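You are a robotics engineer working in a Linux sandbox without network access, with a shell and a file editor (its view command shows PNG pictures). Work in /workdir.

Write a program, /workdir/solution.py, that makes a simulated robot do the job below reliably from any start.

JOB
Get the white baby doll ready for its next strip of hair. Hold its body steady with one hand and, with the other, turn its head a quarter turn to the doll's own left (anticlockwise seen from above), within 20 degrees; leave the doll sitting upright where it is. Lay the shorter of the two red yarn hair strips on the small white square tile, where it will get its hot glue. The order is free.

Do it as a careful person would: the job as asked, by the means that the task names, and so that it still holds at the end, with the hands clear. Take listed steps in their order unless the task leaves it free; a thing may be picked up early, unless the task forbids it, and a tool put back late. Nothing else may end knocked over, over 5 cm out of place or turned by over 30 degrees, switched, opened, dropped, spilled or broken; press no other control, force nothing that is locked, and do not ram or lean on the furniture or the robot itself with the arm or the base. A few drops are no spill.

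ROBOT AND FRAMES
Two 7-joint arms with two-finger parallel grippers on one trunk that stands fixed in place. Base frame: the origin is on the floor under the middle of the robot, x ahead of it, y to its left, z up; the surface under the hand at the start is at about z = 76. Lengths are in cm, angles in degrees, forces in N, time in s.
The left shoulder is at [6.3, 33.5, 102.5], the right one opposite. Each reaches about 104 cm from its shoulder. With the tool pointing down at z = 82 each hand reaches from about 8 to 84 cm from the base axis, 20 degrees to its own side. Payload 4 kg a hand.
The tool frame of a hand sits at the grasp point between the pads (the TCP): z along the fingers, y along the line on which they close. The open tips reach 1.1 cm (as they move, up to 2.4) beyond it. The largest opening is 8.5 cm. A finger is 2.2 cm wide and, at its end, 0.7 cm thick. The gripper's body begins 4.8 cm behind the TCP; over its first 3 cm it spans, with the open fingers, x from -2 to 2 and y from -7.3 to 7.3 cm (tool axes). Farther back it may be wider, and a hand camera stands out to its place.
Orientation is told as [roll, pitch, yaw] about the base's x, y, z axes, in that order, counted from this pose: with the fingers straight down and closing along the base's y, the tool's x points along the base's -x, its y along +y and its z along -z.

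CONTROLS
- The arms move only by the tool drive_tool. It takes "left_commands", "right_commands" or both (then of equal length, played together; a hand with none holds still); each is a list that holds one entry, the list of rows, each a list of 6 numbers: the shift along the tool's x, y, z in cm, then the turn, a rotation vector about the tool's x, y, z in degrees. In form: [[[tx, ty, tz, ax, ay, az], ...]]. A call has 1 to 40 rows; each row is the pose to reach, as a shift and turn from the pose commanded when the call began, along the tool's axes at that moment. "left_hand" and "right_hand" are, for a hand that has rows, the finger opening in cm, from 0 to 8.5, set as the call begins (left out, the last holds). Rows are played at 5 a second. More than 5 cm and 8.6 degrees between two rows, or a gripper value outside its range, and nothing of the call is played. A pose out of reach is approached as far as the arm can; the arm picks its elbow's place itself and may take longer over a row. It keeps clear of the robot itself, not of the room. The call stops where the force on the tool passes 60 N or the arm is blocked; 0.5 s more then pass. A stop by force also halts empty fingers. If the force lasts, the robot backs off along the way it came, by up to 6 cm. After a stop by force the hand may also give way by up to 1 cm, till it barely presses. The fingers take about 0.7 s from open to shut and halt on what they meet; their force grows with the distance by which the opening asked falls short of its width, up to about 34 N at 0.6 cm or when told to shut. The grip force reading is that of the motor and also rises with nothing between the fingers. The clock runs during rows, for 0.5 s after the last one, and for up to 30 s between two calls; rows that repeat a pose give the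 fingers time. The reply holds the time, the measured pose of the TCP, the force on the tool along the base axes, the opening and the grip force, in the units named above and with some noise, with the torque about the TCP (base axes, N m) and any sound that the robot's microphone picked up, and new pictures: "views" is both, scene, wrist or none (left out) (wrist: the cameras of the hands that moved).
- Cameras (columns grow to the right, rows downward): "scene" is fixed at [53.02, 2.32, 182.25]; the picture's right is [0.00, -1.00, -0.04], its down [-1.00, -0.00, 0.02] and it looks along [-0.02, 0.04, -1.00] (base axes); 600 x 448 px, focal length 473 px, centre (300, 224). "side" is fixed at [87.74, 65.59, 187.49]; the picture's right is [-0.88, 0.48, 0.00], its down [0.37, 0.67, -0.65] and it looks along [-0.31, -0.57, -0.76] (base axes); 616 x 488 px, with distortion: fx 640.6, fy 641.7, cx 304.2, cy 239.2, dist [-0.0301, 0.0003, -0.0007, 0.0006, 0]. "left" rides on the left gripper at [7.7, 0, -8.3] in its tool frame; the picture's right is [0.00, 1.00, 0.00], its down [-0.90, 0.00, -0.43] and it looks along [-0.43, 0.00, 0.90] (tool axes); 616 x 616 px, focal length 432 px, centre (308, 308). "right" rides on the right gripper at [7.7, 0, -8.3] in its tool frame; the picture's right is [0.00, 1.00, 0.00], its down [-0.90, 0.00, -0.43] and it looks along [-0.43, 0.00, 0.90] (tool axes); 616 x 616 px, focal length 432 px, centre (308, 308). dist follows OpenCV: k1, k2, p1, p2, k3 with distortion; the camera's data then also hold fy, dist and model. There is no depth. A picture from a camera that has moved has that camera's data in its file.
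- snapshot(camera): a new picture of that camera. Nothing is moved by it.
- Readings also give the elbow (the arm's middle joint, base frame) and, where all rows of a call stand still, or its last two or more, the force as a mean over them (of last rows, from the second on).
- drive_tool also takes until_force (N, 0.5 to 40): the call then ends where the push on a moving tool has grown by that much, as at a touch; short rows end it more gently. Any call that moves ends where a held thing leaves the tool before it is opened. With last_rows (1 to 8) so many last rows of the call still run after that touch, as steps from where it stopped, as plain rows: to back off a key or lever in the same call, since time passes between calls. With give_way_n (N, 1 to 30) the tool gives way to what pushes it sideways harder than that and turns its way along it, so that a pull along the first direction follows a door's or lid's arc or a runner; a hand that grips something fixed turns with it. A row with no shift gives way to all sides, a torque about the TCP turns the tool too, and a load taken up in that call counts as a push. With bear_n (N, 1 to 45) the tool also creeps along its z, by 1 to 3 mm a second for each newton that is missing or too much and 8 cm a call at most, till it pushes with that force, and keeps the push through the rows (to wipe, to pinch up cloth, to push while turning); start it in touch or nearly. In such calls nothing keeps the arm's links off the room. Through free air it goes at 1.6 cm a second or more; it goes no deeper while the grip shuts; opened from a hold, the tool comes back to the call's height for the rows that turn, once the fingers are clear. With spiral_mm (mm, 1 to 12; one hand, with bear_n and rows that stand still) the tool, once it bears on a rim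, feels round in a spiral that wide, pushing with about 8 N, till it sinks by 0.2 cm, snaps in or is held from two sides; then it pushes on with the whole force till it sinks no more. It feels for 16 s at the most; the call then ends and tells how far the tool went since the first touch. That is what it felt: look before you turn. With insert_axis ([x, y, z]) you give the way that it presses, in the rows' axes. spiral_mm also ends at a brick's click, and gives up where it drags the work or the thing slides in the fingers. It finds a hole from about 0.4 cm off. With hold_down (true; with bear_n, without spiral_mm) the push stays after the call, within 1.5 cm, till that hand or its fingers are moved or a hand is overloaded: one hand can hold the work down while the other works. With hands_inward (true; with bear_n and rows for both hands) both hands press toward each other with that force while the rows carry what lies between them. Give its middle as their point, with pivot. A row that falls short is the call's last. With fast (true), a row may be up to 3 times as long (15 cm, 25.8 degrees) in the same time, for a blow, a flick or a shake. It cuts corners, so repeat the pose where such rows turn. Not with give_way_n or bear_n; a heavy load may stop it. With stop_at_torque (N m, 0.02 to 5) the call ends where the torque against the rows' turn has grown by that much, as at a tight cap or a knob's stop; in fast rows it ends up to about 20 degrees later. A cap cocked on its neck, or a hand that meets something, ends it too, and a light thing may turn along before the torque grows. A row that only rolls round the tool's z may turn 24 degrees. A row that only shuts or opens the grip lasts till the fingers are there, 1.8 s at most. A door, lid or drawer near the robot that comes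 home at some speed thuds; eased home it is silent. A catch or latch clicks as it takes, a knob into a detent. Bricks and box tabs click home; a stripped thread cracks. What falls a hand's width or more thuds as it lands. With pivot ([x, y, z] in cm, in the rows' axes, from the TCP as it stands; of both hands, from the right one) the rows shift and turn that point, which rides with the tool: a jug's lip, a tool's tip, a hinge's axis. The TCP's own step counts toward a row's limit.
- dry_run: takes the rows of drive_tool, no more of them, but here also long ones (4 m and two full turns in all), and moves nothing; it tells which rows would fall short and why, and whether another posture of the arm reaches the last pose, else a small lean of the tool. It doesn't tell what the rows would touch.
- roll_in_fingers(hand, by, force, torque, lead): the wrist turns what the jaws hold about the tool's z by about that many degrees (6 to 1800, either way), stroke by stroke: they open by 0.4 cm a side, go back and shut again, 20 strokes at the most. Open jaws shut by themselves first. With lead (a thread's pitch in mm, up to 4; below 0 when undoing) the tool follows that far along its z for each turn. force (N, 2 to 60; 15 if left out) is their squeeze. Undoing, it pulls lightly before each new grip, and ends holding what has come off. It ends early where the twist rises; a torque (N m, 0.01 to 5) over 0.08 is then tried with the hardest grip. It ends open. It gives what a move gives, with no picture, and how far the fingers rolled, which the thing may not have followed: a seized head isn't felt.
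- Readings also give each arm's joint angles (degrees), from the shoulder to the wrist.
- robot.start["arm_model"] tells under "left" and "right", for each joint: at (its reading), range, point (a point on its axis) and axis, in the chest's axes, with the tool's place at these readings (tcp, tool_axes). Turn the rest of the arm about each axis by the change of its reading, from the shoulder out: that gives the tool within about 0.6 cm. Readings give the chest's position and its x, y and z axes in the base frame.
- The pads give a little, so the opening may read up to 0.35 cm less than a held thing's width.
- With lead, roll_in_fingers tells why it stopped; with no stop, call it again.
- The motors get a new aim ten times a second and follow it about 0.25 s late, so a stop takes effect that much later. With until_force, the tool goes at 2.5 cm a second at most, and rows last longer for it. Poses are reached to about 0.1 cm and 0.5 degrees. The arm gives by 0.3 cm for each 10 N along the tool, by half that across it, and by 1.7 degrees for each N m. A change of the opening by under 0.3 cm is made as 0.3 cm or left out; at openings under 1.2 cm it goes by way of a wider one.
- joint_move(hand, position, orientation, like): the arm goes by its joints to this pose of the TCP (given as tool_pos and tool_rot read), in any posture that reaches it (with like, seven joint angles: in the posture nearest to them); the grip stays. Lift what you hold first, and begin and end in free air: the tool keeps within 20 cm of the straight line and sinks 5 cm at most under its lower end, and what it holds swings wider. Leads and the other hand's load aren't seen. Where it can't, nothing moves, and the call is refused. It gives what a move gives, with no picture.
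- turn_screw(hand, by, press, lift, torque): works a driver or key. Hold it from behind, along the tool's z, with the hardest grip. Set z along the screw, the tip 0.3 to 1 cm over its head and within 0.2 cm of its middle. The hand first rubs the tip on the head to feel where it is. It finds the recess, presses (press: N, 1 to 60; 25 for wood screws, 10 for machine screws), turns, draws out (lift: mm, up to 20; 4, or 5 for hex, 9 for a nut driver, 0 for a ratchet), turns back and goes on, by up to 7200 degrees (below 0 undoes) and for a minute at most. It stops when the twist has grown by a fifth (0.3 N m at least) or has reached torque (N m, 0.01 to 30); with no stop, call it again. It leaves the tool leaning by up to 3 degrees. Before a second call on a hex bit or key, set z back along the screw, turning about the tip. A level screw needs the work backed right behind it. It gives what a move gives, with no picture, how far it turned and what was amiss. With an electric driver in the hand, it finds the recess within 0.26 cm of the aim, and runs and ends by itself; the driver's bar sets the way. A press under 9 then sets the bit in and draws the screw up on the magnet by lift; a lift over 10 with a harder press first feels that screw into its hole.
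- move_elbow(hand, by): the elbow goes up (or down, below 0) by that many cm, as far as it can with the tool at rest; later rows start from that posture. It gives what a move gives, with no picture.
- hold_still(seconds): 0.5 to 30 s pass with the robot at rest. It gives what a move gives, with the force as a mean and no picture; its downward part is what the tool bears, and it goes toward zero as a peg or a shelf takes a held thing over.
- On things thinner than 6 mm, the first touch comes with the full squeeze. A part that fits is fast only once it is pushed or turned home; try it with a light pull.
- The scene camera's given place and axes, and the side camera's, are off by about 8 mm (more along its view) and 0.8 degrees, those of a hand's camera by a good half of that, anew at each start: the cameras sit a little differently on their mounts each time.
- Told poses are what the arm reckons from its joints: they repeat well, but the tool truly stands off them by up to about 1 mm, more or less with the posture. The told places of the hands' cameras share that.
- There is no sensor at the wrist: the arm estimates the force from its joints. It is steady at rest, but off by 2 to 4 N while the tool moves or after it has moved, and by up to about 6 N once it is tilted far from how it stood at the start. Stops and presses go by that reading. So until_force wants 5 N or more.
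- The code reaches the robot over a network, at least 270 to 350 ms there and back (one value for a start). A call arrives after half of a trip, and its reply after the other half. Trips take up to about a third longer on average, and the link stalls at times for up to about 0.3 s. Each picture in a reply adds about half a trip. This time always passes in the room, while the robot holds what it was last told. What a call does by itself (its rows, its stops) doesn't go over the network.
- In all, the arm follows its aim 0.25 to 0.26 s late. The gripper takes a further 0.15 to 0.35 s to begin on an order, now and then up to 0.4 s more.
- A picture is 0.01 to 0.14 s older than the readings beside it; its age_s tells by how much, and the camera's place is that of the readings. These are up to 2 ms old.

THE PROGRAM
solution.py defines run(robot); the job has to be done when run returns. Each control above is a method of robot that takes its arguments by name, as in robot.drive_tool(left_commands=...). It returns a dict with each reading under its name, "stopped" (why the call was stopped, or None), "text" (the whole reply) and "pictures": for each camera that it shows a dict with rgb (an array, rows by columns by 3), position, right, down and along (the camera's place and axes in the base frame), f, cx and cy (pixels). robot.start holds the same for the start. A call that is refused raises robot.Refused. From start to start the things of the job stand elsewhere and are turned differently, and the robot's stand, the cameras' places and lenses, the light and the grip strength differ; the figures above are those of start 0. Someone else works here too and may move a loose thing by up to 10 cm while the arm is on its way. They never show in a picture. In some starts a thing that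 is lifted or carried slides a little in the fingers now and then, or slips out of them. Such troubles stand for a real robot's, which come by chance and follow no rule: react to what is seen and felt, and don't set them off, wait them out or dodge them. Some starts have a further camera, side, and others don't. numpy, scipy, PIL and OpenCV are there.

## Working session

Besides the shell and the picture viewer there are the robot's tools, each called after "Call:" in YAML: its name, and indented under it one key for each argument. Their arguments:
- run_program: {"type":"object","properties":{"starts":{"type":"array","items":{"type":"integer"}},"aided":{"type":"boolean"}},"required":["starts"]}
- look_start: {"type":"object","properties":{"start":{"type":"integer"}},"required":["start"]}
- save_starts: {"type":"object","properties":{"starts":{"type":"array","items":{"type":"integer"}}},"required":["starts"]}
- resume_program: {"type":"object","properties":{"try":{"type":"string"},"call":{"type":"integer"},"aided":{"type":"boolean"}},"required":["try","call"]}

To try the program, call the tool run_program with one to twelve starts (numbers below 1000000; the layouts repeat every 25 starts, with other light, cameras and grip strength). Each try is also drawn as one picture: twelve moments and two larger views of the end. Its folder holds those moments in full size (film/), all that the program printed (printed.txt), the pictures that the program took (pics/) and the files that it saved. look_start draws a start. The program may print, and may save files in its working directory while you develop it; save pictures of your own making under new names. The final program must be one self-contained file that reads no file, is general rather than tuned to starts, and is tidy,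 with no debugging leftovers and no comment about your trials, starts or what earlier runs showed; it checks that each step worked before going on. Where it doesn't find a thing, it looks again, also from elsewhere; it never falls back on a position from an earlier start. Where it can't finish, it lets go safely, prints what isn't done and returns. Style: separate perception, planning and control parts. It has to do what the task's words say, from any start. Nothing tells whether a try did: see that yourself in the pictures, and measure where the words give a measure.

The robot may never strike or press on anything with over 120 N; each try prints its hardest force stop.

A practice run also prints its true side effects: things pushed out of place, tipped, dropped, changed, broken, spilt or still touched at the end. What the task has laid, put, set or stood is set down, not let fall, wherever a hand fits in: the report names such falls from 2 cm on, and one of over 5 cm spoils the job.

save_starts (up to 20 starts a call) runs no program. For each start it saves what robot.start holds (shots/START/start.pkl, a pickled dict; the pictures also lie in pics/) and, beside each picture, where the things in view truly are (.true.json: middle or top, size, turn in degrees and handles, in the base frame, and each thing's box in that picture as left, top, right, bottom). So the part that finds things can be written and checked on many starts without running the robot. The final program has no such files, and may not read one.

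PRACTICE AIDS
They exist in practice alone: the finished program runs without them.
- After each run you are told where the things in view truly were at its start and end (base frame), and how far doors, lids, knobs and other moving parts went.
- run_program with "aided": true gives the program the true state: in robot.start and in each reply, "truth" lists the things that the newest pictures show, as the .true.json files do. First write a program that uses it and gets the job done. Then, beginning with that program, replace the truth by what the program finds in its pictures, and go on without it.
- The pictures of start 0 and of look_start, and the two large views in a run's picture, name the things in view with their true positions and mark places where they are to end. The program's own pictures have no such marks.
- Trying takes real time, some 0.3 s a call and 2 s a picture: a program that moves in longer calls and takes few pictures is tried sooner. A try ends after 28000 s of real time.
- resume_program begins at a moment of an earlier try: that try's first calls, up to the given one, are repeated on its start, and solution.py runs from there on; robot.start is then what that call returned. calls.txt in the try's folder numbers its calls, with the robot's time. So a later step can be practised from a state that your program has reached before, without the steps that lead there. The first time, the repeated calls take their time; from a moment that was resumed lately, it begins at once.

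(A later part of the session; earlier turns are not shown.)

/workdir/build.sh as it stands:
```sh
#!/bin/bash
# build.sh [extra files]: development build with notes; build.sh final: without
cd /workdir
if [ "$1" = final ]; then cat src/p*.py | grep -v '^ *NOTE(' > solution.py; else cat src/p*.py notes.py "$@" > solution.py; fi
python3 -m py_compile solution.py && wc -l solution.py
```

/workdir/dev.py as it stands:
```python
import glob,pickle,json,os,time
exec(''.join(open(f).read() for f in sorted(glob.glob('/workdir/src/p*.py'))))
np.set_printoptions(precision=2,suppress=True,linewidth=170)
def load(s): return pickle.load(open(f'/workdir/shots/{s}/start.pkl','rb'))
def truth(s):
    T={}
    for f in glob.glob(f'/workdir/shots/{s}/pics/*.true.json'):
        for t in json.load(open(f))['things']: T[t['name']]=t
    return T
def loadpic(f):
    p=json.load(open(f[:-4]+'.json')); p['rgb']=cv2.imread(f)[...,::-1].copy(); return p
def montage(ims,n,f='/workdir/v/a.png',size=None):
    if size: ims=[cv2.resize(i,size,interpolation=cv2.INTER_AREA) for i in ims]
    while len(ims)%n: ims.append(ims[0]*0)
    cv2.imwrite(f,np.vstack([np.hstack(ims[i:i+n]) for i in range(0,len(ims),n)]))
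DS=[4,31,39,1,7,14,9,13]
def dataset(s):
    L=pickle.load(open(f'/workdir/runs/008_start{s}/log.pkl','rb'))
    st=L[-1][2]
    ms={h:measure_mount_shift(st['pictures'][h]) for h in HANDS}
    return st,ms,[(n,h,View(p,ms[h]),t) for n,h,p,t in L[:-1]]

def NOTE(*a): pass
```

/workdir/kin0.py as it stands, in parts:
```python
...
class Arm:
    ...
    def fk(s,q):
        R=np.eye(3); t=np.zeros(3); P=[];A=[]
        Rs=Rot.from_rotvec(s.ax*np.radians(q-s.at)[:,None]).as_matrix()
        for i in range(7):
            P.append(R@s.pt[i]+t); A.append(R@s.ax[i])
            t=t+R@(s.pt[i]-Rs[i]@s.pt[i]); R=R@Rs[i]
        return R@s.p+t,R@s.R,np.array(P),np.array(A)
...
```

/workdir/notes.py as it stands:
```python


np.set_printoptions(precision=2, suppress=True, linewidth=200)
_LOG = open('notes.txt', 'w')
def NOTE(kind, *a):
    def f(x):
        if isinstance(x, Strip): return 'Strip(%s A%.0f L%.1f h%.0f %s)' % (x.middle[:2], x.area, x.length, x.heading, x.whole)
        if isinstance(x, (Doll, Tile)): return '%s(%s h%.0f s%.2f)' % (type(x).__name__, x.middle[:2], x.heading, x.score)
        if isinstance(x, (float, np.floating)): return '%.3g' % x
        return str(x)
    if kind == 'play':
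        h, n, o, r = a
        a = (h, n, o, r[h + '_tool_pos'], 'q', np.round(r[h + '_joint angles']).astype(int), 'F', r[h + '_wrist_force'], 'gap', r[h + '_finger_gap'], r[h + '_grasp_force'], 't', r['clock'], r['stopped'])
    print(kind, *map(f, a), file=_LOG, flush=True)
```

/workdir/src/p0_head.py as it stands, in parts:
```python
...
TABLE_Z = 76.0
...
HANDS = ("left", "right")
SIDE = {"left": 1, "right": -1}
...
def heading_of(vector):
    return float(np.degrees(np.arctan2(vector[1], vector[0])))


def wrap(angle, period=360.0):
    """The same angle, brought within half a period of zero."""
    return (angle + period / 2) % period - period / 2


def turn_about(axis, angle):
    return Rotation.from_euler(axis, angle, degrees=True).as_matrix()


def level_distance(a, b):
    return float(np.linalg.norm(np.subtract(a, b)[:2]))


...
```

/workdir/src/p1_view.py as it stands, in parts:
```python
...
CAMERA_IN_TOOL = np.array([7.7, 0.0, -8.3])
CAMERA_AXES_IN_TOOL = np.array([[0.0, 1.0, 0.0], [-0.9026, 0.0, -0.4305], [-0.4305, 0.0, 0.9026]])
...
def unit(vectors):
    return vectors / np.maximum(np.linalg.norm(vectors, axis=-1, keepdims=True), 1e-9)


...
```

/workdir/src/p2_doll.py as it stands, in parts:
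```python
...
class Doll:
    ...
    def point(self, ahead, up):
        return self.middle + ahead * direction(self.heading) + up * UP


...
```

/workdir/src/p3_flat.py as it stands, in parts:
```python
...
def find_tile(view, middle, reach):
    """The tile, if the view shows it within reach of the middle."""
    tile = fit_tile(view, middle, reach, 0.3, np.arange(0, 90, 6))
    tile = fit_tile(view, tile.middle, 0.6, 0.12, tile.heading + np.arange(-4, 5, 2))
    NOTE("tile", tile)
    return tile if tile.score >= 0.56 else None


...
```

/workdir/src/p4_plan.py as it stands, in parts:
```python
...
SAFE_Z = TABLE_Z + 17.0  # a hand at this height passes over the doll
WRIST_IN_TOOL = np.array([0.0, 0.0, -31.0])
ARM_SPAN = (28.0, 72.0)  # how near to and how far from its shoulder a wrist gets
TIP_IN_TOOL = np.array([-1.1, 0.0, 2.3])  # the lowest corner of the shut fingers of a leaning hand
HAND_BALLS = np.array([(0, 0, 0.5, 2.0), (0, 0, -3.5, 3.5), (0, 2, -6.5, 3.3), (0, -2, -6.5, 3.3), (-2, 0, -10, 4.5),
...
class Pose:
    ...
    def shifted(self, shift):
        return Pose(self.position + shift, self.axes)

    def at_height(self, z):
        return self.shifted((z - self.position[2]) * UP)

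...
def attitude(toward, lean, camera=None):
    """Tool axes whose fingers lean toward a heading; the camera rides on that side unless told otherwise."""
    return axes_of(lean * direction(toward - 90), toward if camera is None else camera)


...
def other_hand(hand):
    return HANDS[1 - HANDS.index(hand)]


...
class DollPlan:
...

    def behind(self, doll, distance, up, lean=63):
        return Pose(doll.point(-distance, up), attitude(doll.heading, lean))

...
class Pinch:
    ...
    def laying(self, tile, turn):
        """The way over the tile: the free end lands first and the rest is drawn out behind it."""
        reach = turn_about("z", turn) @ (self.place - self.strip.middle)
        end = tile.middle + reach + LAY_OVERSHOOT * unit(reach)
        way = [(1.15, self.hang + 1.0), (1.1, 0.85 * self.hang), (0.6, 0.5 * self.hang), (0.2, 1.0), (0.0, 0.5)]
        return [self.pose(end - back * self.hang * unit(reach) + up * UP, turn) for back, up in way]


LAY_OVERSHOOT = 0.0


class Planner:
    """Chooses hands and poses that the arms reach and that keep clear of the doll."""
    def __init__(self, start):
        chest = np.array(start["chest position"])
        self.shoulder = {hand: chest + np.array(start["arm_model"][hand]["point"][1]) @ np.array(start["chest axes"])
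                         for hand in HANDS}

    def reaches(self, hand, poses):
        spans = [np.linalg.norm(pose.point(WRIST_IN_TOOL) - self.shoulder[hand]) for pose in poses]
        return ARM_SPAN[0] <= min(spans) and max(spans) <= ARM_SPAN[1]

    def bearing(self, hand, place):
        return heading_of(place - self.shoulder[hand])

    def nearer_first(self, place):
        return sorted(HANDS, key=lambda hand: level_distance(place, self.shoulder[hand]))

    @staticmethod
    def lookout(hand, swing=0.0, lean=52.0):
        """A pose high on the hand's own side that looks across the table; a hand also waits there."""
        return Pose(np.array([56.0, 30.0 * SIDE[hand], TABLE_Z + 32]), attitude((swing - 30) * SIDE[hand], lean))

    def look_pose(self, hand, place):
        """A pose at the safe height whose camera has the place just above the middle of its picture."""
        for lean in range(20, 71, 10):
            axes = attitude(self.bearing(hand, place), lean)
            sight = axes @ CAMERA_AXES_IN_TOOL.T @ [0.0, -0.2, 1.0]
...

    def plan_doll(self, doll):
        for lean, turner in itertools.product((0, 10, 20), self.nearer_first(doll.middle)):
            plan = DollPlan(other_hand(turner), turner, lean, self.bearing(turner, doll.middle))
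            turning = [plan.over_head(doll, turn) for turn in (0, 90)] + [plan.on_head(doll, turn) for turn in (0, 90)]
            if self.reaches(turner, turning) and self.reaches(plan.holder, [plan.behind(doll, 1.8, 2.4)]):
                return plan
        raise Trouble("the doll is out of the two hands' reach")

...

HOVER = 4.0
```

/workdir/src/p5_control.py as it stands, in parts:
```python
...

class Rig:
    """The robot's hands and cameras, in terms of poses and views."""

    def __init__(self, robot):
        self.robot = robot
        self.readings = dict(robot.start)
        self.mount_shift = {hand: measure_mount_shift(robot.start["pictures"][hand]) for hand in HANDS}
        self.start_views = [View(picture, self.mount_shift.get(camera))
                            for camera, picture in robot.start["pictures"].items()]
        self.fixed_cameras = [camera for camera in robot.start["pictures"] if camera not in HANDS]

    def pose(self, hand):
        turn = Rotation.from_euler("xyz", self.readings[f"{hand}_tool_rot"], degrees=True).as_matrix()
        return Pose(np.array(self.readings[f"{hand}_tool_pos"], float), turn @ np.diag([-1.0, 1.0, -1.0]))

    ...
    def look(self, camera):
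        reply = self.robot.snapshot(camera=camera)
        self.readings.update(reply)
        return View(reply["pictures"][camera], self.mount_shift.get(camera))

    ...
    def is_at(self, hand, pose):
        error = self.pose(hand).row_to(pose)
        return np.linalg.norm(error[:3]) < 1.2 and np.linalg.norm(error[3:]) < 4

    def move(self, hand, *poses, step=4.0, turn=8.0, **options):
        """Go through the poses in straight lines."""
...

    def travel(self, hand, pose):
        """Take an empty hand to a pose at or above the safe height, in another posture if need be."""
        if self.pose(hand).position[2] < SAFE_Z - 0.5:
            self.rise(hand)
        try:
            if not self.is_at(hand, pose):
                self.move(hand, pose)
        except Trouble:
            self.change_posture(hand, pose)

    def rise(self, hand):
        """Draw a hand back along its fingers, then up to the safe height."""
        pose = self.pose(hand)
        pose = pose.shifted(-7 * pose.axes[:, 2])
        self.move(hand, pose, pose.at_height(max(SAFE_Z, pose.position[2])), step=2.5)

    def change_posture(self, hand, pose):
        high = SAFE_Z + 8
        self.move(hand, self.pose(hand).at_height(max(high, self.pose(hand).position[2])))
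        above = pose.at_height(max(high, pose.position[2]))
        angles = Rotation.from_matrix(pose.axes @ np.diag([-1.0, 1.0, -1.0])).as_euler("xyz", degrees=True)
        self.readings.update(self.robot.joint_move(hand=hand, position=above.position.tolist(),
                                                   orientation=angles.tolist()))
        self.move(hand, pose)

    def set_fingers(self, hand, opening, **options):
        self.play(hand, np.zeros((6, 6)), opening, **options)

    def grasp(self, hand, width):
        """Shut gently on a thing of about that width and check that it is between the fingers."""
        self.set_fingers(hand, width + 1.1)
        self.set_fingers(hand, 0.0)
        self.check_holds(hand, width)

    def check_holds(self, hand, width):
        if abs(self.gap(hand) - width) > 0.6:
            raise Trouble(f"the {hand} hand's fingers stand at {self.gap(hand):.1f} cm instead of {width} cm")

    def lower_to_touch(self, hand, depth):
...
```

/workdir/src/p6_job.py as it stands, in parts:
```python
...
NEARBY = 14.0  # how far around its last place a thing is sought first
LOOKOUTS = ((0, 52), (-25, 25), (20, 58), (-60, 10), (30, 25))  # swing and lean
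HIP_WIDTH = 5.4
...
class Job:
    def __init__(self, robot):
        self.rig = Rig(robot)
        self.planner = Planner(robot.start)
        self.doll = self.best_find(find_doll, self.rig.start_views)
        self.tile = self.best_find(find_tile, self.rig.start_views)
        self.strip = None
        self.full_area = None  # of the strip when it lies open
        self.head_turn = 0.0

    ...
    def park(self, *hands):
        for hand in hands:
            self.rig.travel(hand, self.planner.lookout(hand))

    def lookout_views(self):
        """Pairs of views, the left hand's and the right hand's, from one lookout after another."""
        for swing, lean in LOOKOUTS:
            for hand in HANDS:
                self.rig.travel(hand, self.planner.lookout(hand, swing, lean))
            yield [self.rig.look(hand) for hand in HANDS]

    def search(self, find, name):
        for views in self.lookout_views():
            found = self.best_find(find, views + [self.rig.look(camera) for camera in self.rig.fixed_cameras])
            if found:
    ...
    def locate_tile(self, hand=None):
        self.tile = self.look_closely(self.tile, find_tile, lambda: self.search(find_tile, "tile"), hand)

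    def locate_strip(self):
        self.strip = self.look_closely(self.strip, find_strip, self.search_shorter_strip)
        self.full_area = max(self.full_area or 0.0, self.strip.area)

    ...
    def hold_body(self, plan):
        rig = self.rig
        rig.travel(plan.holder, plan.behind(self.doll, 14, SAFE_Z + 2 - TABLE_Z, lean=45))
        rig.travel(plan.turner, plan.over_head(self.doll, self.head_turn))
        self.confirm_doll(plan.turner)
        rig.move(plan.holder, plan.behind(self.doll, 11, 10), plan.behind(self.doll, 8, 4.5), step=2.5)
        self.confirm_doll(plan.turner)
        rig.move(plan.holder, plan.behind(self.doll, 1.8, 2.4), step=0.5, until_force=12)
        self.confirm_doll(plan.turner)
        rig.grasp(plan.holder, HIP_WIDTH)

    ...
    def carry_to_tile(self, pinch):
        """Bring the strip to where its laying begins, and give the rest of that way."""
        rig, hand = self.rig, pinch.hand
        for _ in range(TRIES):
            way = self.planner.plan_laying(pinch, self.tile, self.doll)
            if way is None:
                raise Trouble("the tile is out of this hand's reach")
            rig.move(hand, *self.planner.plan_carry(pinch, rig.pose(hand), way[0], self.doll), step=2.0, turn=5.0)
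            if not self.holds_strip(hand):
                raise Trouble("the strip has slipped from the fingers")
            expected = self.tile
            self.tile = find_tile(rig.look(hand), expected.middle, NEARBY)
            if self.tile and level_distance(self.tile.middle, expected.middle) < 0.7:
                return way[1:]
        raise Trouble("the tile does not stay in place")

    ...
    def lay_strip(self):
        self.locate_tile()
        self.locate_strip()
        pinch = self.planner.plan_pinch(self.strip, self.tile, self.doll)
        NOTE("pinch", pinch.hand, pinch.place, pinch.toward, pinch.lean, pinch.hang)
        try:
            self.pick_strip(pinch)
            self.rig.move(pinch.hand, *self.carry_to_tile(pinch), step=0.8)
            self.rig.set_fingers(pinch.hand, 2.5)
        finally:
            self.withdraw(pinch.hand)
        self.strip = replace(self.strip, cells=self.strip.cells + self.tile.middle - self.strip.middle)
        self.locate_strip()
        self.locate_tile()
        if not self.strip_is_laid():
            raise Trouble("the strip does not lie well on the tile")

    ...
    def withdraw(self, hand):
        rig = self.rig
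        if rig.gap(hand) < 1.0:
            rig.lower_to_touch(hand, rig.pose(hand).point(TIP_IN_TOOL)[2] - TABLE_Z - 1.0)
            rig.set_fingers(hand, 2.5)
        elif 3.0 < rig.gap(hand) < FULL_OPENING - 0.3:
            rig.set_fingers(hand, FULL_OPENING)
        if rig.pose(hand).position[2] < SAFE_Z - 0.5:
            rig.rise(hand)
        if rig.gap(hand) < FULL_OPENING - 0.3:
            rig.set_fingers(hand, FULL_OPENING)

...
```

```bash
cd /workdir; for s in 1 9 13 39; do echo $s; cut -c1-120 runs/008_start$s/printed.txt | sed -n '2,4p;6,9p'; done; echo; cut -c1-150 runs/005_start0/printed.txt | head -14
```

```text
1
right -> [ 55. -18. 103.] err 0.15 0.5 q [36.3, 30.5, 33.3, 72.2, -16.0, 81.6, -4.2] F [0.3, 1.9, -1.0] gap 8.53 0.0 t 6
right -> [ 59. -10. 100.] err 0.08 0.4 q [41.5, 42.3, 40.4, 59.5, -25.6, 86.2, -52.7] F [1.8, -0.6, 0.4] gap 8.53 0.1 t 
right -> [ 59. -10.  96.] err 0.06 0.4 q [33.4, 41.0, 20.9, 64.2, -14.0, 77.1, 31.1] F [1.1, 1.5, -0.3] gap 8.53 0.0 t 1
right -> [ 51. -40. 105.] err 0.18 0.5 q [-0.2, 20.7, 12.6, 80.2, -4.2, 79.9, 13.0] F [-1.0, 1.9, -1.5] gap 8.53 0.1 t 1
left -> [ 49.   2. 103.] err 0.07 0.4 q [42.5, 31.4, 12.8, 67.1, -6.8, 82.2, 59.0] F [-0.7, -2.0, -0.2] gap 8.53 0.1 t 2
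left -> [ 57. -10.  98.] err 0.16 0.5 q [67.9, 43.6, 40.1, 67.0, -12.0, 57.3, -36.0] F [-1.4, 0.8, 1.7] gap 8.53 0.0 t 2
left -> [ 47. -10.  93.] err 0.11 0.1 q [94.5, 41.8, 45.7, 99.8, 23.6, 27.3, -82.2] F [-1.8, -2.3, 2.3] gap 8.53 0.0 t 2
9
right -> [ 55. -23. 103.] err 0.07 0.5 q [-4.2, 29.4, -26.9, 73.6, 13.4, 79.7, -22.3] F [-0.4, -1.2, -0.1] gap 8.53 0.1 
right -> [ 59. -15. 100.] err 0.10 0.3 q [10.5, 37.8, -16.6, 62.7, 10.0, 81.0, -70.2] F [-0.8, -0.7, 0.0] gap 8.53 0.0 t
right -> [ 59. -15.  96.] err 0.07 0.2 q [0.9, 42.8, -36.7, 67.4, 24.7, 77.2, 9.8] F [-0.6, -2.5, 1.2] gap 8.53 0.1 t 13
right -> [ 51. -45. 105.] err 0.08 0.2 q [-37.3, 25.8, -35.6, 77.6, 15.0, 81.3, 1.9] F [0.7, -1.4, 0.8] gap 8.53 0.0 t 1
left -> [ 49.  -3. 103.] err 0.04 0.1 q [34.7, 36.7, -10.9, 58.2, 6.6, 85.7, 46.0] F [-2.0, 3.5, -0.8] gap 8.53 0.0 t 23
left -> [ 57. -15.  98.] err 0.05 0.3 q [58.8, 46.2, 17.4, 55.0, 6.7, 63.1, -50.8] F [-0.8, 2.4, 0.9] gap 8.53 0.0 t 26.
left -> [ 47. -15.  93.] err 0.05 0.3 q [91.2, 44.6, 39.5, 89.7, 24.0, 34.6, -83.3] F [-0.8, 2.2, 3.2] gap 8.53 0.1 t 29
13
right -> [ 50. -23. 103.] err 0.06 0.3 q [35.3, 22.0, 33.2, 84.9, -12.1, 76.8, -1.5] F [-1.2, 2.0, 0.3] gap 8.51 0.0 t 6
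right -> [ 54. -15. 100.] err 0.05 0.4 q [44.2, 33.0, 41.6, 76.7, -21.8, 78.1, -47.7] F [-0.4, 0.3, 1.2] gap 8.51 0.0 t 
right -> [ 54. -15.  96.] err 0.05 0.2 q [31.7, 32.1, 18.6, 80.1, -10.3, 69.8, 33.0] F [0.3, 0.5, 1.5] gap 8.51 0.1 t 12
right -> [ 46. -45. 105.] err 0.08 0.3 q [-13.0, 15.0, 5.3, 88.2, -1.5, 76.6, 18.3] F [-0.9, 0.1, -0.6] gap 8.51 0.1 t 2
left -> [ 44.  -3. 103.] err 0.06 0.3 q [52.1, 30.8, 16.0, 68.6, -8.1, 82.0, 52.9] F [-0.9, 0.7, 1.2] gap 8.51 0.0 t 23.
left -> [ 52. -15.  98.] err 0.16 0.5 q [75.5, 45.2, 43.2, 65.0, -12.9, 60.2, -42.3] F [-1.1, 0.4, 0.4] gap 8.51 0.1 t 2
left -> [ 42. -15.  93.] err 0.03 0.3 q [95.7, 42.4, 36.6, 92.7, 30.2, 38.4, -92.3] F [1.1, 0.6, -1.6] gap 8.51 0.1 t 30
39
right -> [ 50. -28. 103.] err 0.05 0.4 q [152.4, -24.3, 133.1, 87.0, 18.2, 76.7, -21.2] F [0.7, 0.1, 1.8] gap 8.51 0.1 t
right -> [ 54. -20. 100.] err 0.13 0.2 q [165.7, -33.2, 133.5, 80.2, 24.3, 76.5, -77.8] F [1.5, 0.4, 1.9] gap 8.51 0.1 t
right -> [ 54. -20.  96.] err 0.06 0.3 q [156.9, -44.7, 112.0, 84.8, 41.6, 78.4, -2.0] F [-0.7, 0.2, 2.3] gap 8.51 0.1 t
right -> [ 46. -50. 105.] err 0.16 0.3 q [110.1, -32.1, 106.1, 86.5, 31.1, 84.4, -4.6] F [0.4, 1.3, 1.6] gap 8.51 0.1 t 
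left -> [ 44.  -8. 103.] err 0.04 0.1 q [52.7, 35.7, 11.6, 59.5, -6.7, 85.3, 47.4] F [-0.3, 2.0, 1.0] gap 8.51 0.1 t 23.
left -> [ 52. -20.  98.] err 0.02 0.4 q [72.5, 50.8, 38.9, 51.2, -11.3, 68.1, -47.5] F [-0.6, 2.3, 1.4] gap 8.51 0.1 t 2
left -> [ 42. -20.  93.] err 0.08 0.4 q [94.1, 46.8, 34.5, 82.6, 26.8, 43.6, -89.7] F [-1.7, 0.9, 1.2] gap 8.51 0.0 t 30

right -> [ 57. -35. 105.] err 0.06 0.3 q [-15.9, 30.6, -24.7, 67.4, 12.3, 84.8, 63.0] F [0.1, 2.2, -0.3] gap 8.53 0.1 t 3.5 None
right -> [ 61. -30. 103.] err 0.05 0.4 q [4.1, 34.1, 1.9, 62.0, -0.8, 83.6, -47.3] F [-2.1, -0.4, -1.1] gap 8.53 0.1 t 7.3 None
left -> [ 49.  -2. 103.] err 0.05 0.1 q [44.8, 35.2, 11.9, 60.5, -6.9, 85.1, 55.5] F [-0.2, -0.3, -0.3] gap 8.53 0.0 t 10.6 None
left -> [ 49. -10.  97.] err 0.03 0.2 q [83.5, 38.0, 45.3, 84.6, -4.9, 45.9, -47.2] F [1.8, -2.0, -0.7] gap 8.53 0.1 t 13.8 None
left -> [ 48. -10.  86.] err 0.03 0.3 q [56.3, 54.1, -22.7, 104.8, 103.0, 73.9, -150.8] F [4.0, -3.2, 1.2] gap 8.53 0.1 t 19.1 None
left -> [ 52. -10.  80.] err 0.06 0.2 q [54.2, 62.3, -19.4, 100.1, 109.0, 71.6, -154.1] F [4.3, -3.8, 0.5] gap 8.53 0.1 t 20.5 None
left -> [ 57.2 -10.   78.4] err 0.11 0.5 q [50.2, 64.8, -17.2, 95.0, 112.8, 67.0, -150.9] F [3.8, -4.1, 0.3] gap 8.53 0.0 t 22.6 None
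   TRUTH {'baby doll': ([58.8, -10.0, 79.5], None, -90.0, 0), 'doll head': ([59.0, -10.0, 86.0], -0.0, None, None), 'doll left arm': ([60.6, -6.5, 80.
left -> [ 57.2 -10.   78.4] err 0.11 0.2 q [50.3, 64.9, -17.3, 94.9, 113.1, 66.9, -151.5] F [4.2, -4.7, 1.9] gap 6.64 0.1 t 24.7 None
left -> [ 57.2 -10.   78.4] err 0.03 0.1 q [50.3, 64.9, -17.3, 94.8, 112.7, 67.0, -151.3] F [4.5, -5.3, 0.6] gap 5.4 34.1 t 27.0 None
   TRUTH {'baby doll': ([59.0, -9.9, 79.5], None, -92.0, 0), 'doll head': ([59.2, -9.9, 86.0], -0.0, None, None), 'doll right arm': ([60.7, -13.5, 80.
right -> [ 59. -10. 100.] err 0.10 0.4 q [23.0, 39.1, -0.7, 58.4, 0.4, 82.2, -68.8] F [-0.1, 0.0, -0.5] gap 8.53 0.1 t 29.6 None
right -> [ 59.  -10.   87.3] err 0.07 0.3 q [23.0, 44.9, -0.4, 71.7, 0.0, 63.4, -68.5] F [-0.4, 1.4, 0.6] gap 8.53 0.1 t 32.7 None
right -> [ 59.  -10.   87.3] err 0.22 0.2 q [23.0, 44.7, -0.4, 71.6, 0.1, 63.6, -68.4] F [-1.3, 2.7, 0.2] gap 5.6 34.0 t 36.5 None
```

View /workdir/runs/009_start0/film.png

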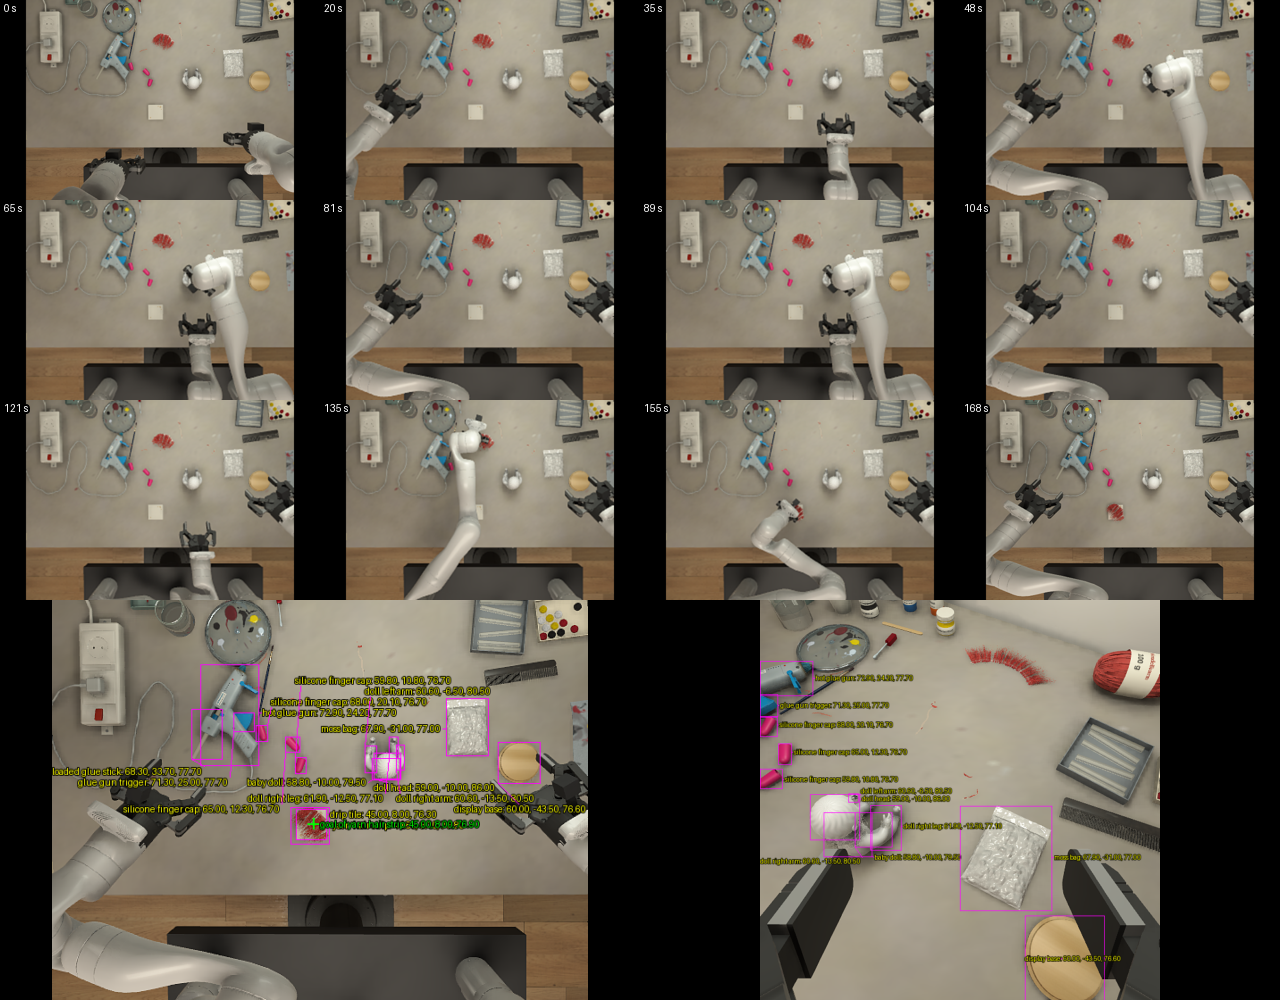

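```bash
cd /workdir; cat > t10.py <<'E'
from dev import *
from kin0 import Arm
d=load(0); P=Planner(d)
def postures(hand,pose):
    a,b=42.1,31.4; side=SIDE[hand]
    w=pose.point(WRIST_IN_TOOL)-P.shoulder[hand]; r=np.linalg.norm(w); az=heading_of(w)
    elbow=np.degrees(np.arccos(np.clip((r*r-a*a-b*b)/(2*a*b),-1,1)))
    sh=np.degrees(np.arccos(w[2]/r)-np.arccos(np.clip((r*r+a*a-b*b)/(2*a*r),-1,1)))
    F=turn_about('z',az)@turn_about('y',sh+elbow)
    al,be,ga=Rotation.from_matrix(F.T@pose.axes@turn_about('z',180)).as_euler('ZYZ',degrees=True)
    return [np.array([-side*az,sh,0,elbow,wrap(side*(al+f)),s*be,wrap(side*(ga+f))]) for f,s in ((0,1),(180,-1))]
for h in HANDS:
    A=Arm(d,h)
    for pose in [Pose(np.array([47,-10*SIDE[h],104.]),attitude(0,63)),Pose(np.array([57.2,-10*SIDE[h],78.4]),attitude(0,63)),Pose(np.array([62,30*SIDE[h],118.]),attitude(-30*SIDE[h],45)),Pose(np.array([59,10*SIDE[h],96.]),attitude(0,0,-45))]:
        for q in postures(h,pose):
            p,R,_,_=A.fk(q); print(h,q.round(),np.linalg.norm(p-pose.position).round(1),np.degrees(Rotation.from_matrix(R.T@pose.axes).magnitude()).round(1))
E
python3 t10.py
```

```text
left [  73.   31.    0.  100.   78.   61. -124.] 0.7 0.0
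left [  73.   31.    0.  100. -102.  -61.   56.] 0.7 0.0
left [  62.   63.    0.   95.  106.   55. -156.] 0.6 0.0
left [ 62.  63.   0.  95. -74. -55.  24.] 0.7 0.0
left [-12.   9.   0.  89. -37.  52.  57.] 0.6 0.0
left [ -12.    9.    0.   89.  143.  -52. -123.] 0.6 0.0
left [24. 40.  0. 64.  0. 76. 21.] 0.7 0.0
left [  24.   40.    0.   64. -180.  -76. -159.] 0.6 0.0
right [  73.   31.    0.  100.   79.   60. -123.] 0.5 0.0
right [  73.   31.    0.  100. -101.  -60.   57.] 0.6 0.0
right [  61.   63.    0.   94.  106.   54. -156.] 0.5 0.0
right [ 61.  63.   0.  94. -74. -54.  24.] 0.6 0.0
right [-11.   9.   0.  88. -36.  52.  56.] 0.6 0.0
right [ -11.    9.    0.   88.  144.  -52. -124.] 0.6 0.0
right [ 24.  41.   0.  62.   0.  77. -69.] 0.6 0.0
right [  24.   41.    0.   62. -180.  -77.  111.] 0.6 0.0
```

```bash
cd /workdir; python3 - <<'E'
s=open('src/p4_plan.py').read()
s=s.replace('''WRIST_IN_TOOL = np''','''HIGH_Z = TABLE_Z + 28.0  # from this height on an arm may swing by its joints
UPPER_ARM, FOREARM = 42.1, 31.4
WRIST_IN_TOOL = np''')
a=s.index('    @staticmethod\n    def lookout'); b=s.index('    def plan_doll')
s=s[:a]+'''    def elbow_up(self, hand, pose):
        """The joint angles that reach the pose with the elbow at its highest."""
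        wrist = pose.point(WRIST_IN_TOOL) - self.shoulder[hand]
        span = np.linalg.norm(wrist)
        cosines = [wrist[2] / span, (span ** 2 + UPPER_ARM ** 2 - FOREARM ** 2) / (2 * span * UPPER_ARM),
                   (span ** 2 - UPPER_ARM ** 2 - FOREARM ** 2) / (2 * UPPER_ARM * FOREARM)]
        slope, lift, bend = np.degrees(np.arccos(np.clip(cosines, -1, 1)))
        forearm = turn_about("z", heading_of(wrist)) @ turn_about("y", slope - lift + bend)
        roll, pitch, spin = Rotation.from_matrix(forearm.T @ pose.axes @ turn_about("z", 180)).as_euler("ZYZ", True)
        side = SIDE[hand]
        return np.array([-side * heading_of(wrist), slope - lift, 0.0, bend, side * roll, pitch, side * spin])

    @staticmethod
    def lookout(hand, swing=0.0, lean=45.0):
        """A pose high on the hand's own side that looks across the table; a hand also waits there."""
        return Pose(np.array([58.0, 30.0 * SIDE[hand], TABLE_Z + 42]), attitude((swing - 28) * SIDE[hand], lean))

    def look_pose(self, hand, place):
        """A pose at the safe height whose camera has the place just above the middle of its picture."""
        for lean in range(10, 71, 10):
            axes = attitude(self.bearing(hand, place), lean)
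            sight = axes @ CAMERA_AXES_IN_TOOL.T @ [0.0, -0.2, 1.0]
            camera = axes @ CAMERA_IN_TOOL
            pose = Pose(place + sight * (SAFE_Z + camera[2] - place[2]) / sight[2] - camera, axes)
            if self.reaches(hand, [pose]):
                return pose
        return self.lookout(hand)

'''+s[b:]
s=s.replace('LAY_OVERSHOOT = 0.0\n\n\n','').replace(' + LAY_OVERSHOOT * unit(reach)','').replace('\n\nHOVER = 4.0\n','')
s=s.replace('TIP_IN_TOOL = np','HOVER = 4.0  # how high over the strip the last look at it is taken\nTIP_IN_TOOL = np')
open('src/p4_plan.py','w').write(s)

s=open('src/p5_control.py').read()
s=s.replace('''    def __init__(self, robot):
        self.robot = robot
''','''    def __init__(self, robot, planner):
        self.robot = robot
        self.planner = planner
''')
a=s.index('    def travel'); b=s.index('    def set_fingers')
s=s[:a]+'''    def rise(self, hand):
        """Draw a low hand back along its fingers, then up to the safe height."""
        pose = self.pose(hand)
        if pose.position[2] < SAFE_Z - 0.5:
            pose = pose.shifted(-7 * pose.axes[:, 2])
            self.move(hand, pose, pose.at_height(max(SAFE_Z, pose.position[2])), step=2.5)

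    def travel(self, hand, pose):
        """Take an empty hand to a pose at or above the safe height."""
        self.rise(hand)
        if not self.is_at(hand, pose):
            self.move(hand, pose)

    def travel_high(self, hand, pose):
        """Take an empty hand to a high pose, and its arm to the posture with the elbow up."""
        try:
            self.travel(hand, pose)
        except Trouble:
            if self.pose(hand).position[2] < HIGH_Z - 5:
                raise
        posture = self.planner.elbow_up(hand, pose)
        if not self.is_at(hand, pose) or np.abs(self.readings[f"{hand}_joint angles"] - posture).max() > 25:
            angles = Rotation.from_matrix(pose.axes @ FINGERS_DOWN).as_euler("xyz", degrees=True)
            self.readings.update(self.robot.joint_move(hand=hand, position=pose.position.tolist(),
                                                       orientation=angles.tolist(), like=posture.tolist()))
            NOTE("play", hand, "joints", posture.round(), self.readings)

'''+s[b:]
s=s.replace('turn @ np.diag([-1.0, 1.0, -1.0]))','turn @ FINGERS_DOWN)')
s=s.replace('class Rig:','FINGERS_DOWN = np.diag([-1.0, 1.0, -1.0])  # the tool axes that the robot counts its angles from\n\n\nclass Rig:')
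open('src/p5_control.py','w').write(s)

s=open('src/p6_job.py').read()
s=s.replace('LOOKOUTS = ((0, 52), (-25, 25), (20, 58), (-60, 10), (30, 25))','LOOKOUTS = ((0, 45), (-60, 35), (20, 52), (-20, 15))')
s=s.replace('''        self.rig = Rig(robot)
        self.planner = Planner(robot.start)
''','''        self.planner = Planner(robot.start)
        self.rig = Rig(robot, self.planner)
''')
s=s.replace('self.rig.travel(hand, self.planner.lookout(hand))','self.rig.travel_high(hand, self.planner.lookout(hand))')
s=s.replace('''    def lookout_views(self):
        """Pairs of views, the left hand's and the right hand's, from one lookout after another."""
        for swing, lean in LOOKOUTS:
            for hand in HANDS:
                self.rig.travel(hand, self.planner.lookout(hand, swing, lean))
            yield [self.rig.look(hand) for hand in HANDS]

    def search(self, find, name):
        for views in self.lookout_views():
''','''    def lookout_views(self, hands=HANDS):
        """A view for each of the hands, from one lookout after another."""
        for swing, lean in LOOKOUTS:
            for hand in hands:
                self.rig.travel_high(hand, self.planner.lookout(hand, swing, lean))
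            yield [self.rig.look(hand) for hand in hands]

    def search(self, find, name, hands=HANDS):
        for views in self.lookout_views(hands):
''')
s=s.replace('''        rig.travel(plan.holder, plan.behind(self.doll, 14, SAFE_Z + 2 - TABLE_Z, lean=45))
''','''        rig.travel_high(plan.holder, plan.behind(self.doll, 12, HIGH_Z - TABLE_Z))
''')
s=s.replace('''            self.tile = find_tile(rig.look(hand), expected.middle, NEARBY)
            if self.tile and level_distance(self.tile.middle, expected.middle) < 0.7:
                return way[1:]
''','''            seen = find_tile(rig.look(hand), expected.middle, NEARBY)
            self.tile = seen or self.search(find_tile, "tile", [other_hand(hand)])
            if seen and level_distance(seen.middle, expected.middle) < 0.7:
                return way[1:]
''')
s=s.replace('''        self.locate_strip()
        self.locate_tile()
''','''        self.locate_strip()
        self.tile = find_tile(self.rig.look(pinch.hand), self.tile.middle, NEARBY) or self.tile
''')
s=s.replace('''        if rig.pose(hand).position[2] < SAFE_Z - 0.5:
            rig.rise(hand)
''','''        rig.rise(hand)
''')
open('src/p6_job.py','w').write(s)
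s=open('src/p4_plan.py').read()
s=s.replace('''    def behind(self, doll, distance, up, lean=63):
        return Pose(doll.point(-distance, up), attitude(doll.heading, lean))''','''    def behind(self, doll, distance, up):
        return Pose(doll.point(-distance, up), attitude(doll.heading, 63))''')
open('src/p4_plan.py','w').write(s)
E
./build.sh
```

```text
1048 solution.py
```

Call:
run_program:
  starts: [39]

```text
start 39: the program ran to its end; ended at 144 s after 53 calls; force stops 0; side effects: none; picture: runs/010_start39/film.png
truly, at the start (base frame, cm): baby doll middle [53.8, -20.0, 79.5], turned -90.0 degrees; doll head middle [54.0, -20.0, 86.0], turned to -0.0 degrees (shut 0.0, open 90.0); yarn hair strip middle [75.3, -6.3, 76.1], its own corners [[74.2, -0.8, 76.1], [72.0, -9.3, 76.1], [78.5, -9.0, 76.1], [79.0, -3.3, 76.1]], 100% lying open; drip tile middle [40.0, -2.0, 76.3], turned -90.0 degrees; doll right arm middle [55.6, -23.5, 80.5], turned to -0.0 degrees (shut 0.0, open 60.0); silicone finger cap middle [54.8, 0.8, 76.7], turned 161.0 degrees; doll left arm middle [55.6, -16.5, 80.5], turned to -0.0 degrees (shut 0.0, open 60.0); doll right leg middle [56.9, -22.5, 77.1], turned to -0.0 degrees (shut 0.0, open 80.0); silicone finger cap middle [60.0, 2.3, 76.7], turned -137.0 degrees; moss bag middle [62.9, -41.0, 77.0]; silicone finger cap middle [63.0, 10.1, 76.7], turned -161.0 degrees; doll left leg middle [56.9, -17.5, 77.1], turned to -0.0 degrees (shut 0.0, open 80.0); display base middle [55.0, -53.5, 76.6], turned -90.0 degrees; glue gun trigger middle [66.3, 15.0, 77.7], turned to -0.0 degrees (shut 0.0, open 17.0); glue gun switch middle [67.2, 19.4, 79.5], slid to 0.8 (shut 0.0, open 0.8)
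truly, at the end (base frame, cm): baby doll middle [53.9, -20.0, 79.5], turned -90.0 degrees; doll head middle [54.0, -20.0, 86.0], turned to 89.9 degrees (shut 0.0, open 90.0); yarn hair strip middle [39.6, -1.6, 76.8], its own corners [[34.3, -0.7, 76.4], [41.1, -5.7, 76.7], [43.0, 0.6, 76.7], [38.5, 2.5, 76.7]], 100% lying open; drip tile middle [40.0, -2.0, 76.3], turned -90.0 degrees; doll right arm middle [55.7, -23.4, 80.5], turned to -0.0 degrees (shut 0.0, open 60.0); doll left arm middle [55.7, -16.5, 80.5], turned to -0.0 degrees (shut 0.0, open 60.0); glue gun switch middle [67.2, 19.4, 79.5], slid to 0.8 (shut 0.0, open 0.8); loaded glue stick middle [63.3, 23.7, 77.7], slid to 0.0 (shut 0.0, open 11.0); doll right leg middle [57.0, -22.5, 77.1], turned to 0.0 degrees (shut 0.0, open 80.0); moss bag middle [62.9, -41.0, 77.0]; doll left leg middle [57.0, -17.4, 77.1], turned to 0.0 degrees (shut 0.0, open 80.0); hot glue gun middle [67.9, 14.2, 77.7], turned -30.0 degrees; glue gun cord middle [60.4, 42.3, 76.6]; glue trimming middle [70.2, -31.2, 76.1], its own corners [[68.8, -29.9, 76.1], [70.3, -31.8, 76.1], [71.4, -32.0, 76.1], [71.5, -31.3, 76.1]], 100% lying open; glue gun trigger middle [66.3, 15.0, 77.7], turned to -0.0 degrees (shut 0.0, open 17.0); socket block switch middle [67.8, 50.0, 79.8], turned to 12.0 degrees (shut -12.0, open 12.0)
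truly, parts that move: doll head turns from 0 (shut) to 90 (open) degrees: -0 at the start, -0.1 to 89.9 on the way, 89.9 at the end; doll right arm turns from 0 (shut) to 60 (open) degrees: -0 at the start, -0 to -0 on the way, -0 at the end; doll left arm turns from 0 (shut) to 60 (open) degrees: -0 at the start, -0 to -0 on the way, -0 at the end; doll right leg turns from 0 (shut) to 80 (open) degrees: -0 at the start, -0 to -0 on the way, 0 at the end; doll left leg turns from 0 (shut) to 80 (open) degrees: -0 at the start, -0 to -0 on the way, 0 at the end; glue gun trigger turns from 0 (shut) to 17 (open) degrees: -0 at the start, -0 to -0 on the way, -0 at the end; glue gun switch slides from 0 (shut) to 8 (open) mm: 8 at the start, 8 to 8 on the way, 8 at the end; loaded glue stick slides from 0 (shut) to 110 (open) mm: 0 at the start, 0 to 0 on the way, 0 at the end
Done.
```

```bash
cd /workdir; cut -c1-150 runs/010_start39/notes.txt | sed -n '5,200p'
```

```text
play left 25 None [58.05, 30.01, 118.01] q [  6   3  21  96 -39  52  58] F [-0.9, 1.1, 2.0] gap 8.51 0 t 12.7 None
play right 25 None [57.99, -30.04, 117.99] q [ 92 -14  91  97 -11  44  37] F [0.8, -1.2, 0.3] gap 8.51 0.2 t 18.6 None
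play right joints [-13.   3.   0.  96. -37.  51.  57.] [57.98, -30.04, 118.0] q [ -4   3   9  96 -37  51  57] F [-0.2, 1.7, 3.0] gap 8.51 0 t 24.2 Non
strips [(array([75.44, -6.25, 76.2 ]), 10.52199485069714, np.float64(52.28000000000001)), (array([104.31, -21.87,  76.2 ]), 19.400242018694634, np.flo
play right 7 None [49.78, -20.87, 93.01] q [ 20  20   6 106  -4  44   3] F [-0.8, 0.7, 1.1] gap 8.51 0.1 t 27.5 None
close Doll([ 53.8 -20. ] h1 s0.48)
play right 7 None [58.05, -30.14, 118.01] q [ -7   3   6  95 -37  52  57] F [1.5, 1.4, 0.0] gap 8.51 0.1 t 30.9 None
play left 14 None [41.82, -20.19, 103.98] q [  73   42  -14   80   77   78 -118] F [-0.3, 0.4, 2.8] gap 8.51 0 t 35.9 None
play right 15 None [53.9, -19.94, 95.78] q [ 19  29   6  84  -3  67 -57] F [0.7, 0.6, 0.8] gap 8.51 0 t 40.3 None
doll Doll([ 53.75 -20.  ] h1 s0.44)
play left 11 None [45.83, -20.32, 80.43] q [  72   65   -8   82   89   67 -143] F [-0.1, 1.8, 2.6] gap 8.51 0.2 t 44.3 None
doll Doll([ 53.75 -20.  ] h1 s0.43)
play left 13 None [51.97, -20.04, 78.46] q [  68   68   -6   78   92   62 -141] F [-0.7, 0.1, 1.9] gap 8.51 0 t 49 None
doll Doll([ 53.8 -20. ] h1 s0.43)
play left 6 6.5 [51.94, -20.04, 78.45] q [  68   68   -6   78   92   62 -141] F [-0.2, 1.2, 2.6] gap 6.53 0.1 t 52.4 None
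play left 6 0 [51.93, -20.05, 78.46] q [  68   68   -6   78   92   62 -141] F [-0.1, 1.2, 2.6] gap 5.41 29.5 t 55 None
doll Doll([ 53.8 -19.9] h0 s0.43)
play right 11 None [53.77, -19.95, 87.24] q [ 18  35   5  92  -4  54 -56] F [1.0, -0.4, 1.4] gap 8.51 0 t 59.1 None
play right 6 6.7 [53.76, -19.95, 87.27] q [ 19  35   6  92  -4  54 -57] F [0.9, -0.4, 1.0] gap 6.72 0.1 t 61.7 None
play right 6 0 [53.83, -19.93, 87.35] q [ 19  35   6  92  -4  53 -57] F [2.8, 1.3, 2.9] gap 5.6 30.1 t 64.1 None
play right 23 None [53.82, -20.05, 87.32] q [  4  37 -18  90  13  55  19] F [4.6, -1.7, 3.4] gap 5.6 29.6 t 69.5 None
play right 6 8.5 [53.84, -20.09, 87.33] q [  4  37 -18  90  13  55  19] F [2.4, 1.3, 1.3] gap 8.51 0 t 73.1 None
play right 6 None [53.77, -19.71, 95.79] q [  4  31 -19  83  10  68  21] F [1.4, 0.4, 0.5] gap 8.51 0.1 t 75.2 None
play left 6 8.5 [51.93, -20.06, 78.48] q [  68   68   -6   78   92   62 -140] F [-1.8, 1.8, 2.9] gap 8.51 0.2 t 77.8 None
play left 5 None [45.77, -19.87, 80.51] q [  73   64   -8   84   90   66 -144] F [0.9, 0.3, 3.7] gap 8.51 0 t 79.6 None
doll Doll([ 53.85 -19.9 ] h-1 s0.46)
play left 1 None [45.9, -19.77, 80.46] q [  72   64   -7   86   91   65 -145] F [0.4, 0.2, 2.7] gap 8.51 0 t 81.7 None
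ear 181 0.0453 0.00748
head turn 91.6 90
play left 7 None [39.6, -19.62, 92.98] q [  77   49  -11   89   82   72 -134] F [0.3, 1.6, 2.3] gap 8.51 0.1 t 84.4 None
play left 15 None [57.97, 29.92, 118.32] q [ 26   2  41  96 -39  52  59] F [-1.2, 0.1, 2.5] gap 8.51 0.1 t 90.2 None
play left joints [-12.   3.   0.  96. -36.  50.  56.] [57.96, 30.05, 117.99] q [-11   3   2  95 -37  51  57] F [0.7, 1.3, 2.5] gap 8.51 0 t 93.2 None
play right 6 None [37.78, -4.87, 92.97] q [ 24  18 -22 110  11  43 -10] F [0.4, -0.8, 1.6] gap 8.51 0 t 95.3 None
tile Tile([39.84 -2.12] h0 s0.89)
close Tile([39.84 -2.12] h0 s0.89)
play right 9 None [71.58, -7.75, 92.91] q [ 17  54 -11  44  10  73  -4] F [0.2, 0.4, 1.9] gap 8.51 0 t 98.6 None
close Strip([75.47 -6.21] A54 L10.6 h72 True)
pinch right [76.44 -3.45 76.2 ] -17.9 20 8.35
play right 10 None [76.74, -3.5, 82.75] q [ 30  66   5  39  11  62 -50] F [1.0, -1.7, 1.2] gap 8.51 0.1 t 102 None
as before 43.9 1
play right 6 2.2 [76.69, -3.5, 82.6] q [ 30  66   5  39  11  62 -50] F [0.9, -1.1, 1.0] gap 2.21 0.1 t 105 None
play right 3 None [76.75, -3.49, 80.16] q [ 30  67   5  40  11  59 -51] F [1.2, -0.3, 1.3] gap 2.21 0 t 107 None
play right 13 None [76.77, -3.5, 78.77] q [ 30  68   5  41  12  57 -52] F [0.1, -0.3, 2.0] gap 2.21 0.1 t 110 stopped in row 11 (right hand): the forc
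play right 8 0 [76.99, -3.49, 78.78] q [ 30  68   5  40  11  58 -51] F [-0.2, 0.3, 8.0] gap 0.35 2.7 t 117 None
play right 11 None [75.66, -6.38, 87.87] q [ 28  59   5  44  11  64 -48] F [0.2, 1.6, 0.5] gap 0.24 29.6 t 120 None
play right 25 None [44.6, -6.69, 88.46] q [ 14  24 -22 117  13  22   0] F [0.1, 0.2, 1.5] gap 0.24 30 t 126 None
tile Tile([39.82 -2.08] h0 s0.74)
play right 19 None [37.99, 0.12, 79.51] q [ 46  34   0 124  15   3 -16] F [0.8, -0.6, 0.8] gap 0.24 29.7 t 131 None
play right 6 2.5 [37.96, 0.14, 79.55] q [ 46  34   0 124  15   3 -16] F [0.8, -0.7, 0.8] gap 2.53 0.1 t 133 None
play right 6 None [36.28, -1.59, 93.04] q [ 36  14 -12 119   8  27  -9] F [-0.1, 0.0, -0.1] gap 2.53 0.1 t 135 None
play right 6 8.5 [36.3, -1.56, 93.01] q [ 36  14 -12 119   8  27  -9] F [-0.1, -0.2, 0.1] gap 8.48 0 t 138 None
play right 2 None [36.63, -4.93, 93.07] q [ 32  17 -12 112   6  42  -5] F [0.8, 1.9, 0.4] gap 8.48 0 t 139 None
close Strip([39.48 -1.24] A49 L10.2 h143 True)
tile Tile([39.8  -2.04] h-2 s0.83)
laid [-0.32  0.8  -0.4 ] 0.916 0.835
play right 11 None [58.09, -29.94, 118.05] q [ -5   3   8  95 -37  51  57] F [0.8, 0.5, 0.1] gap 8.48 0 t 144 None
```

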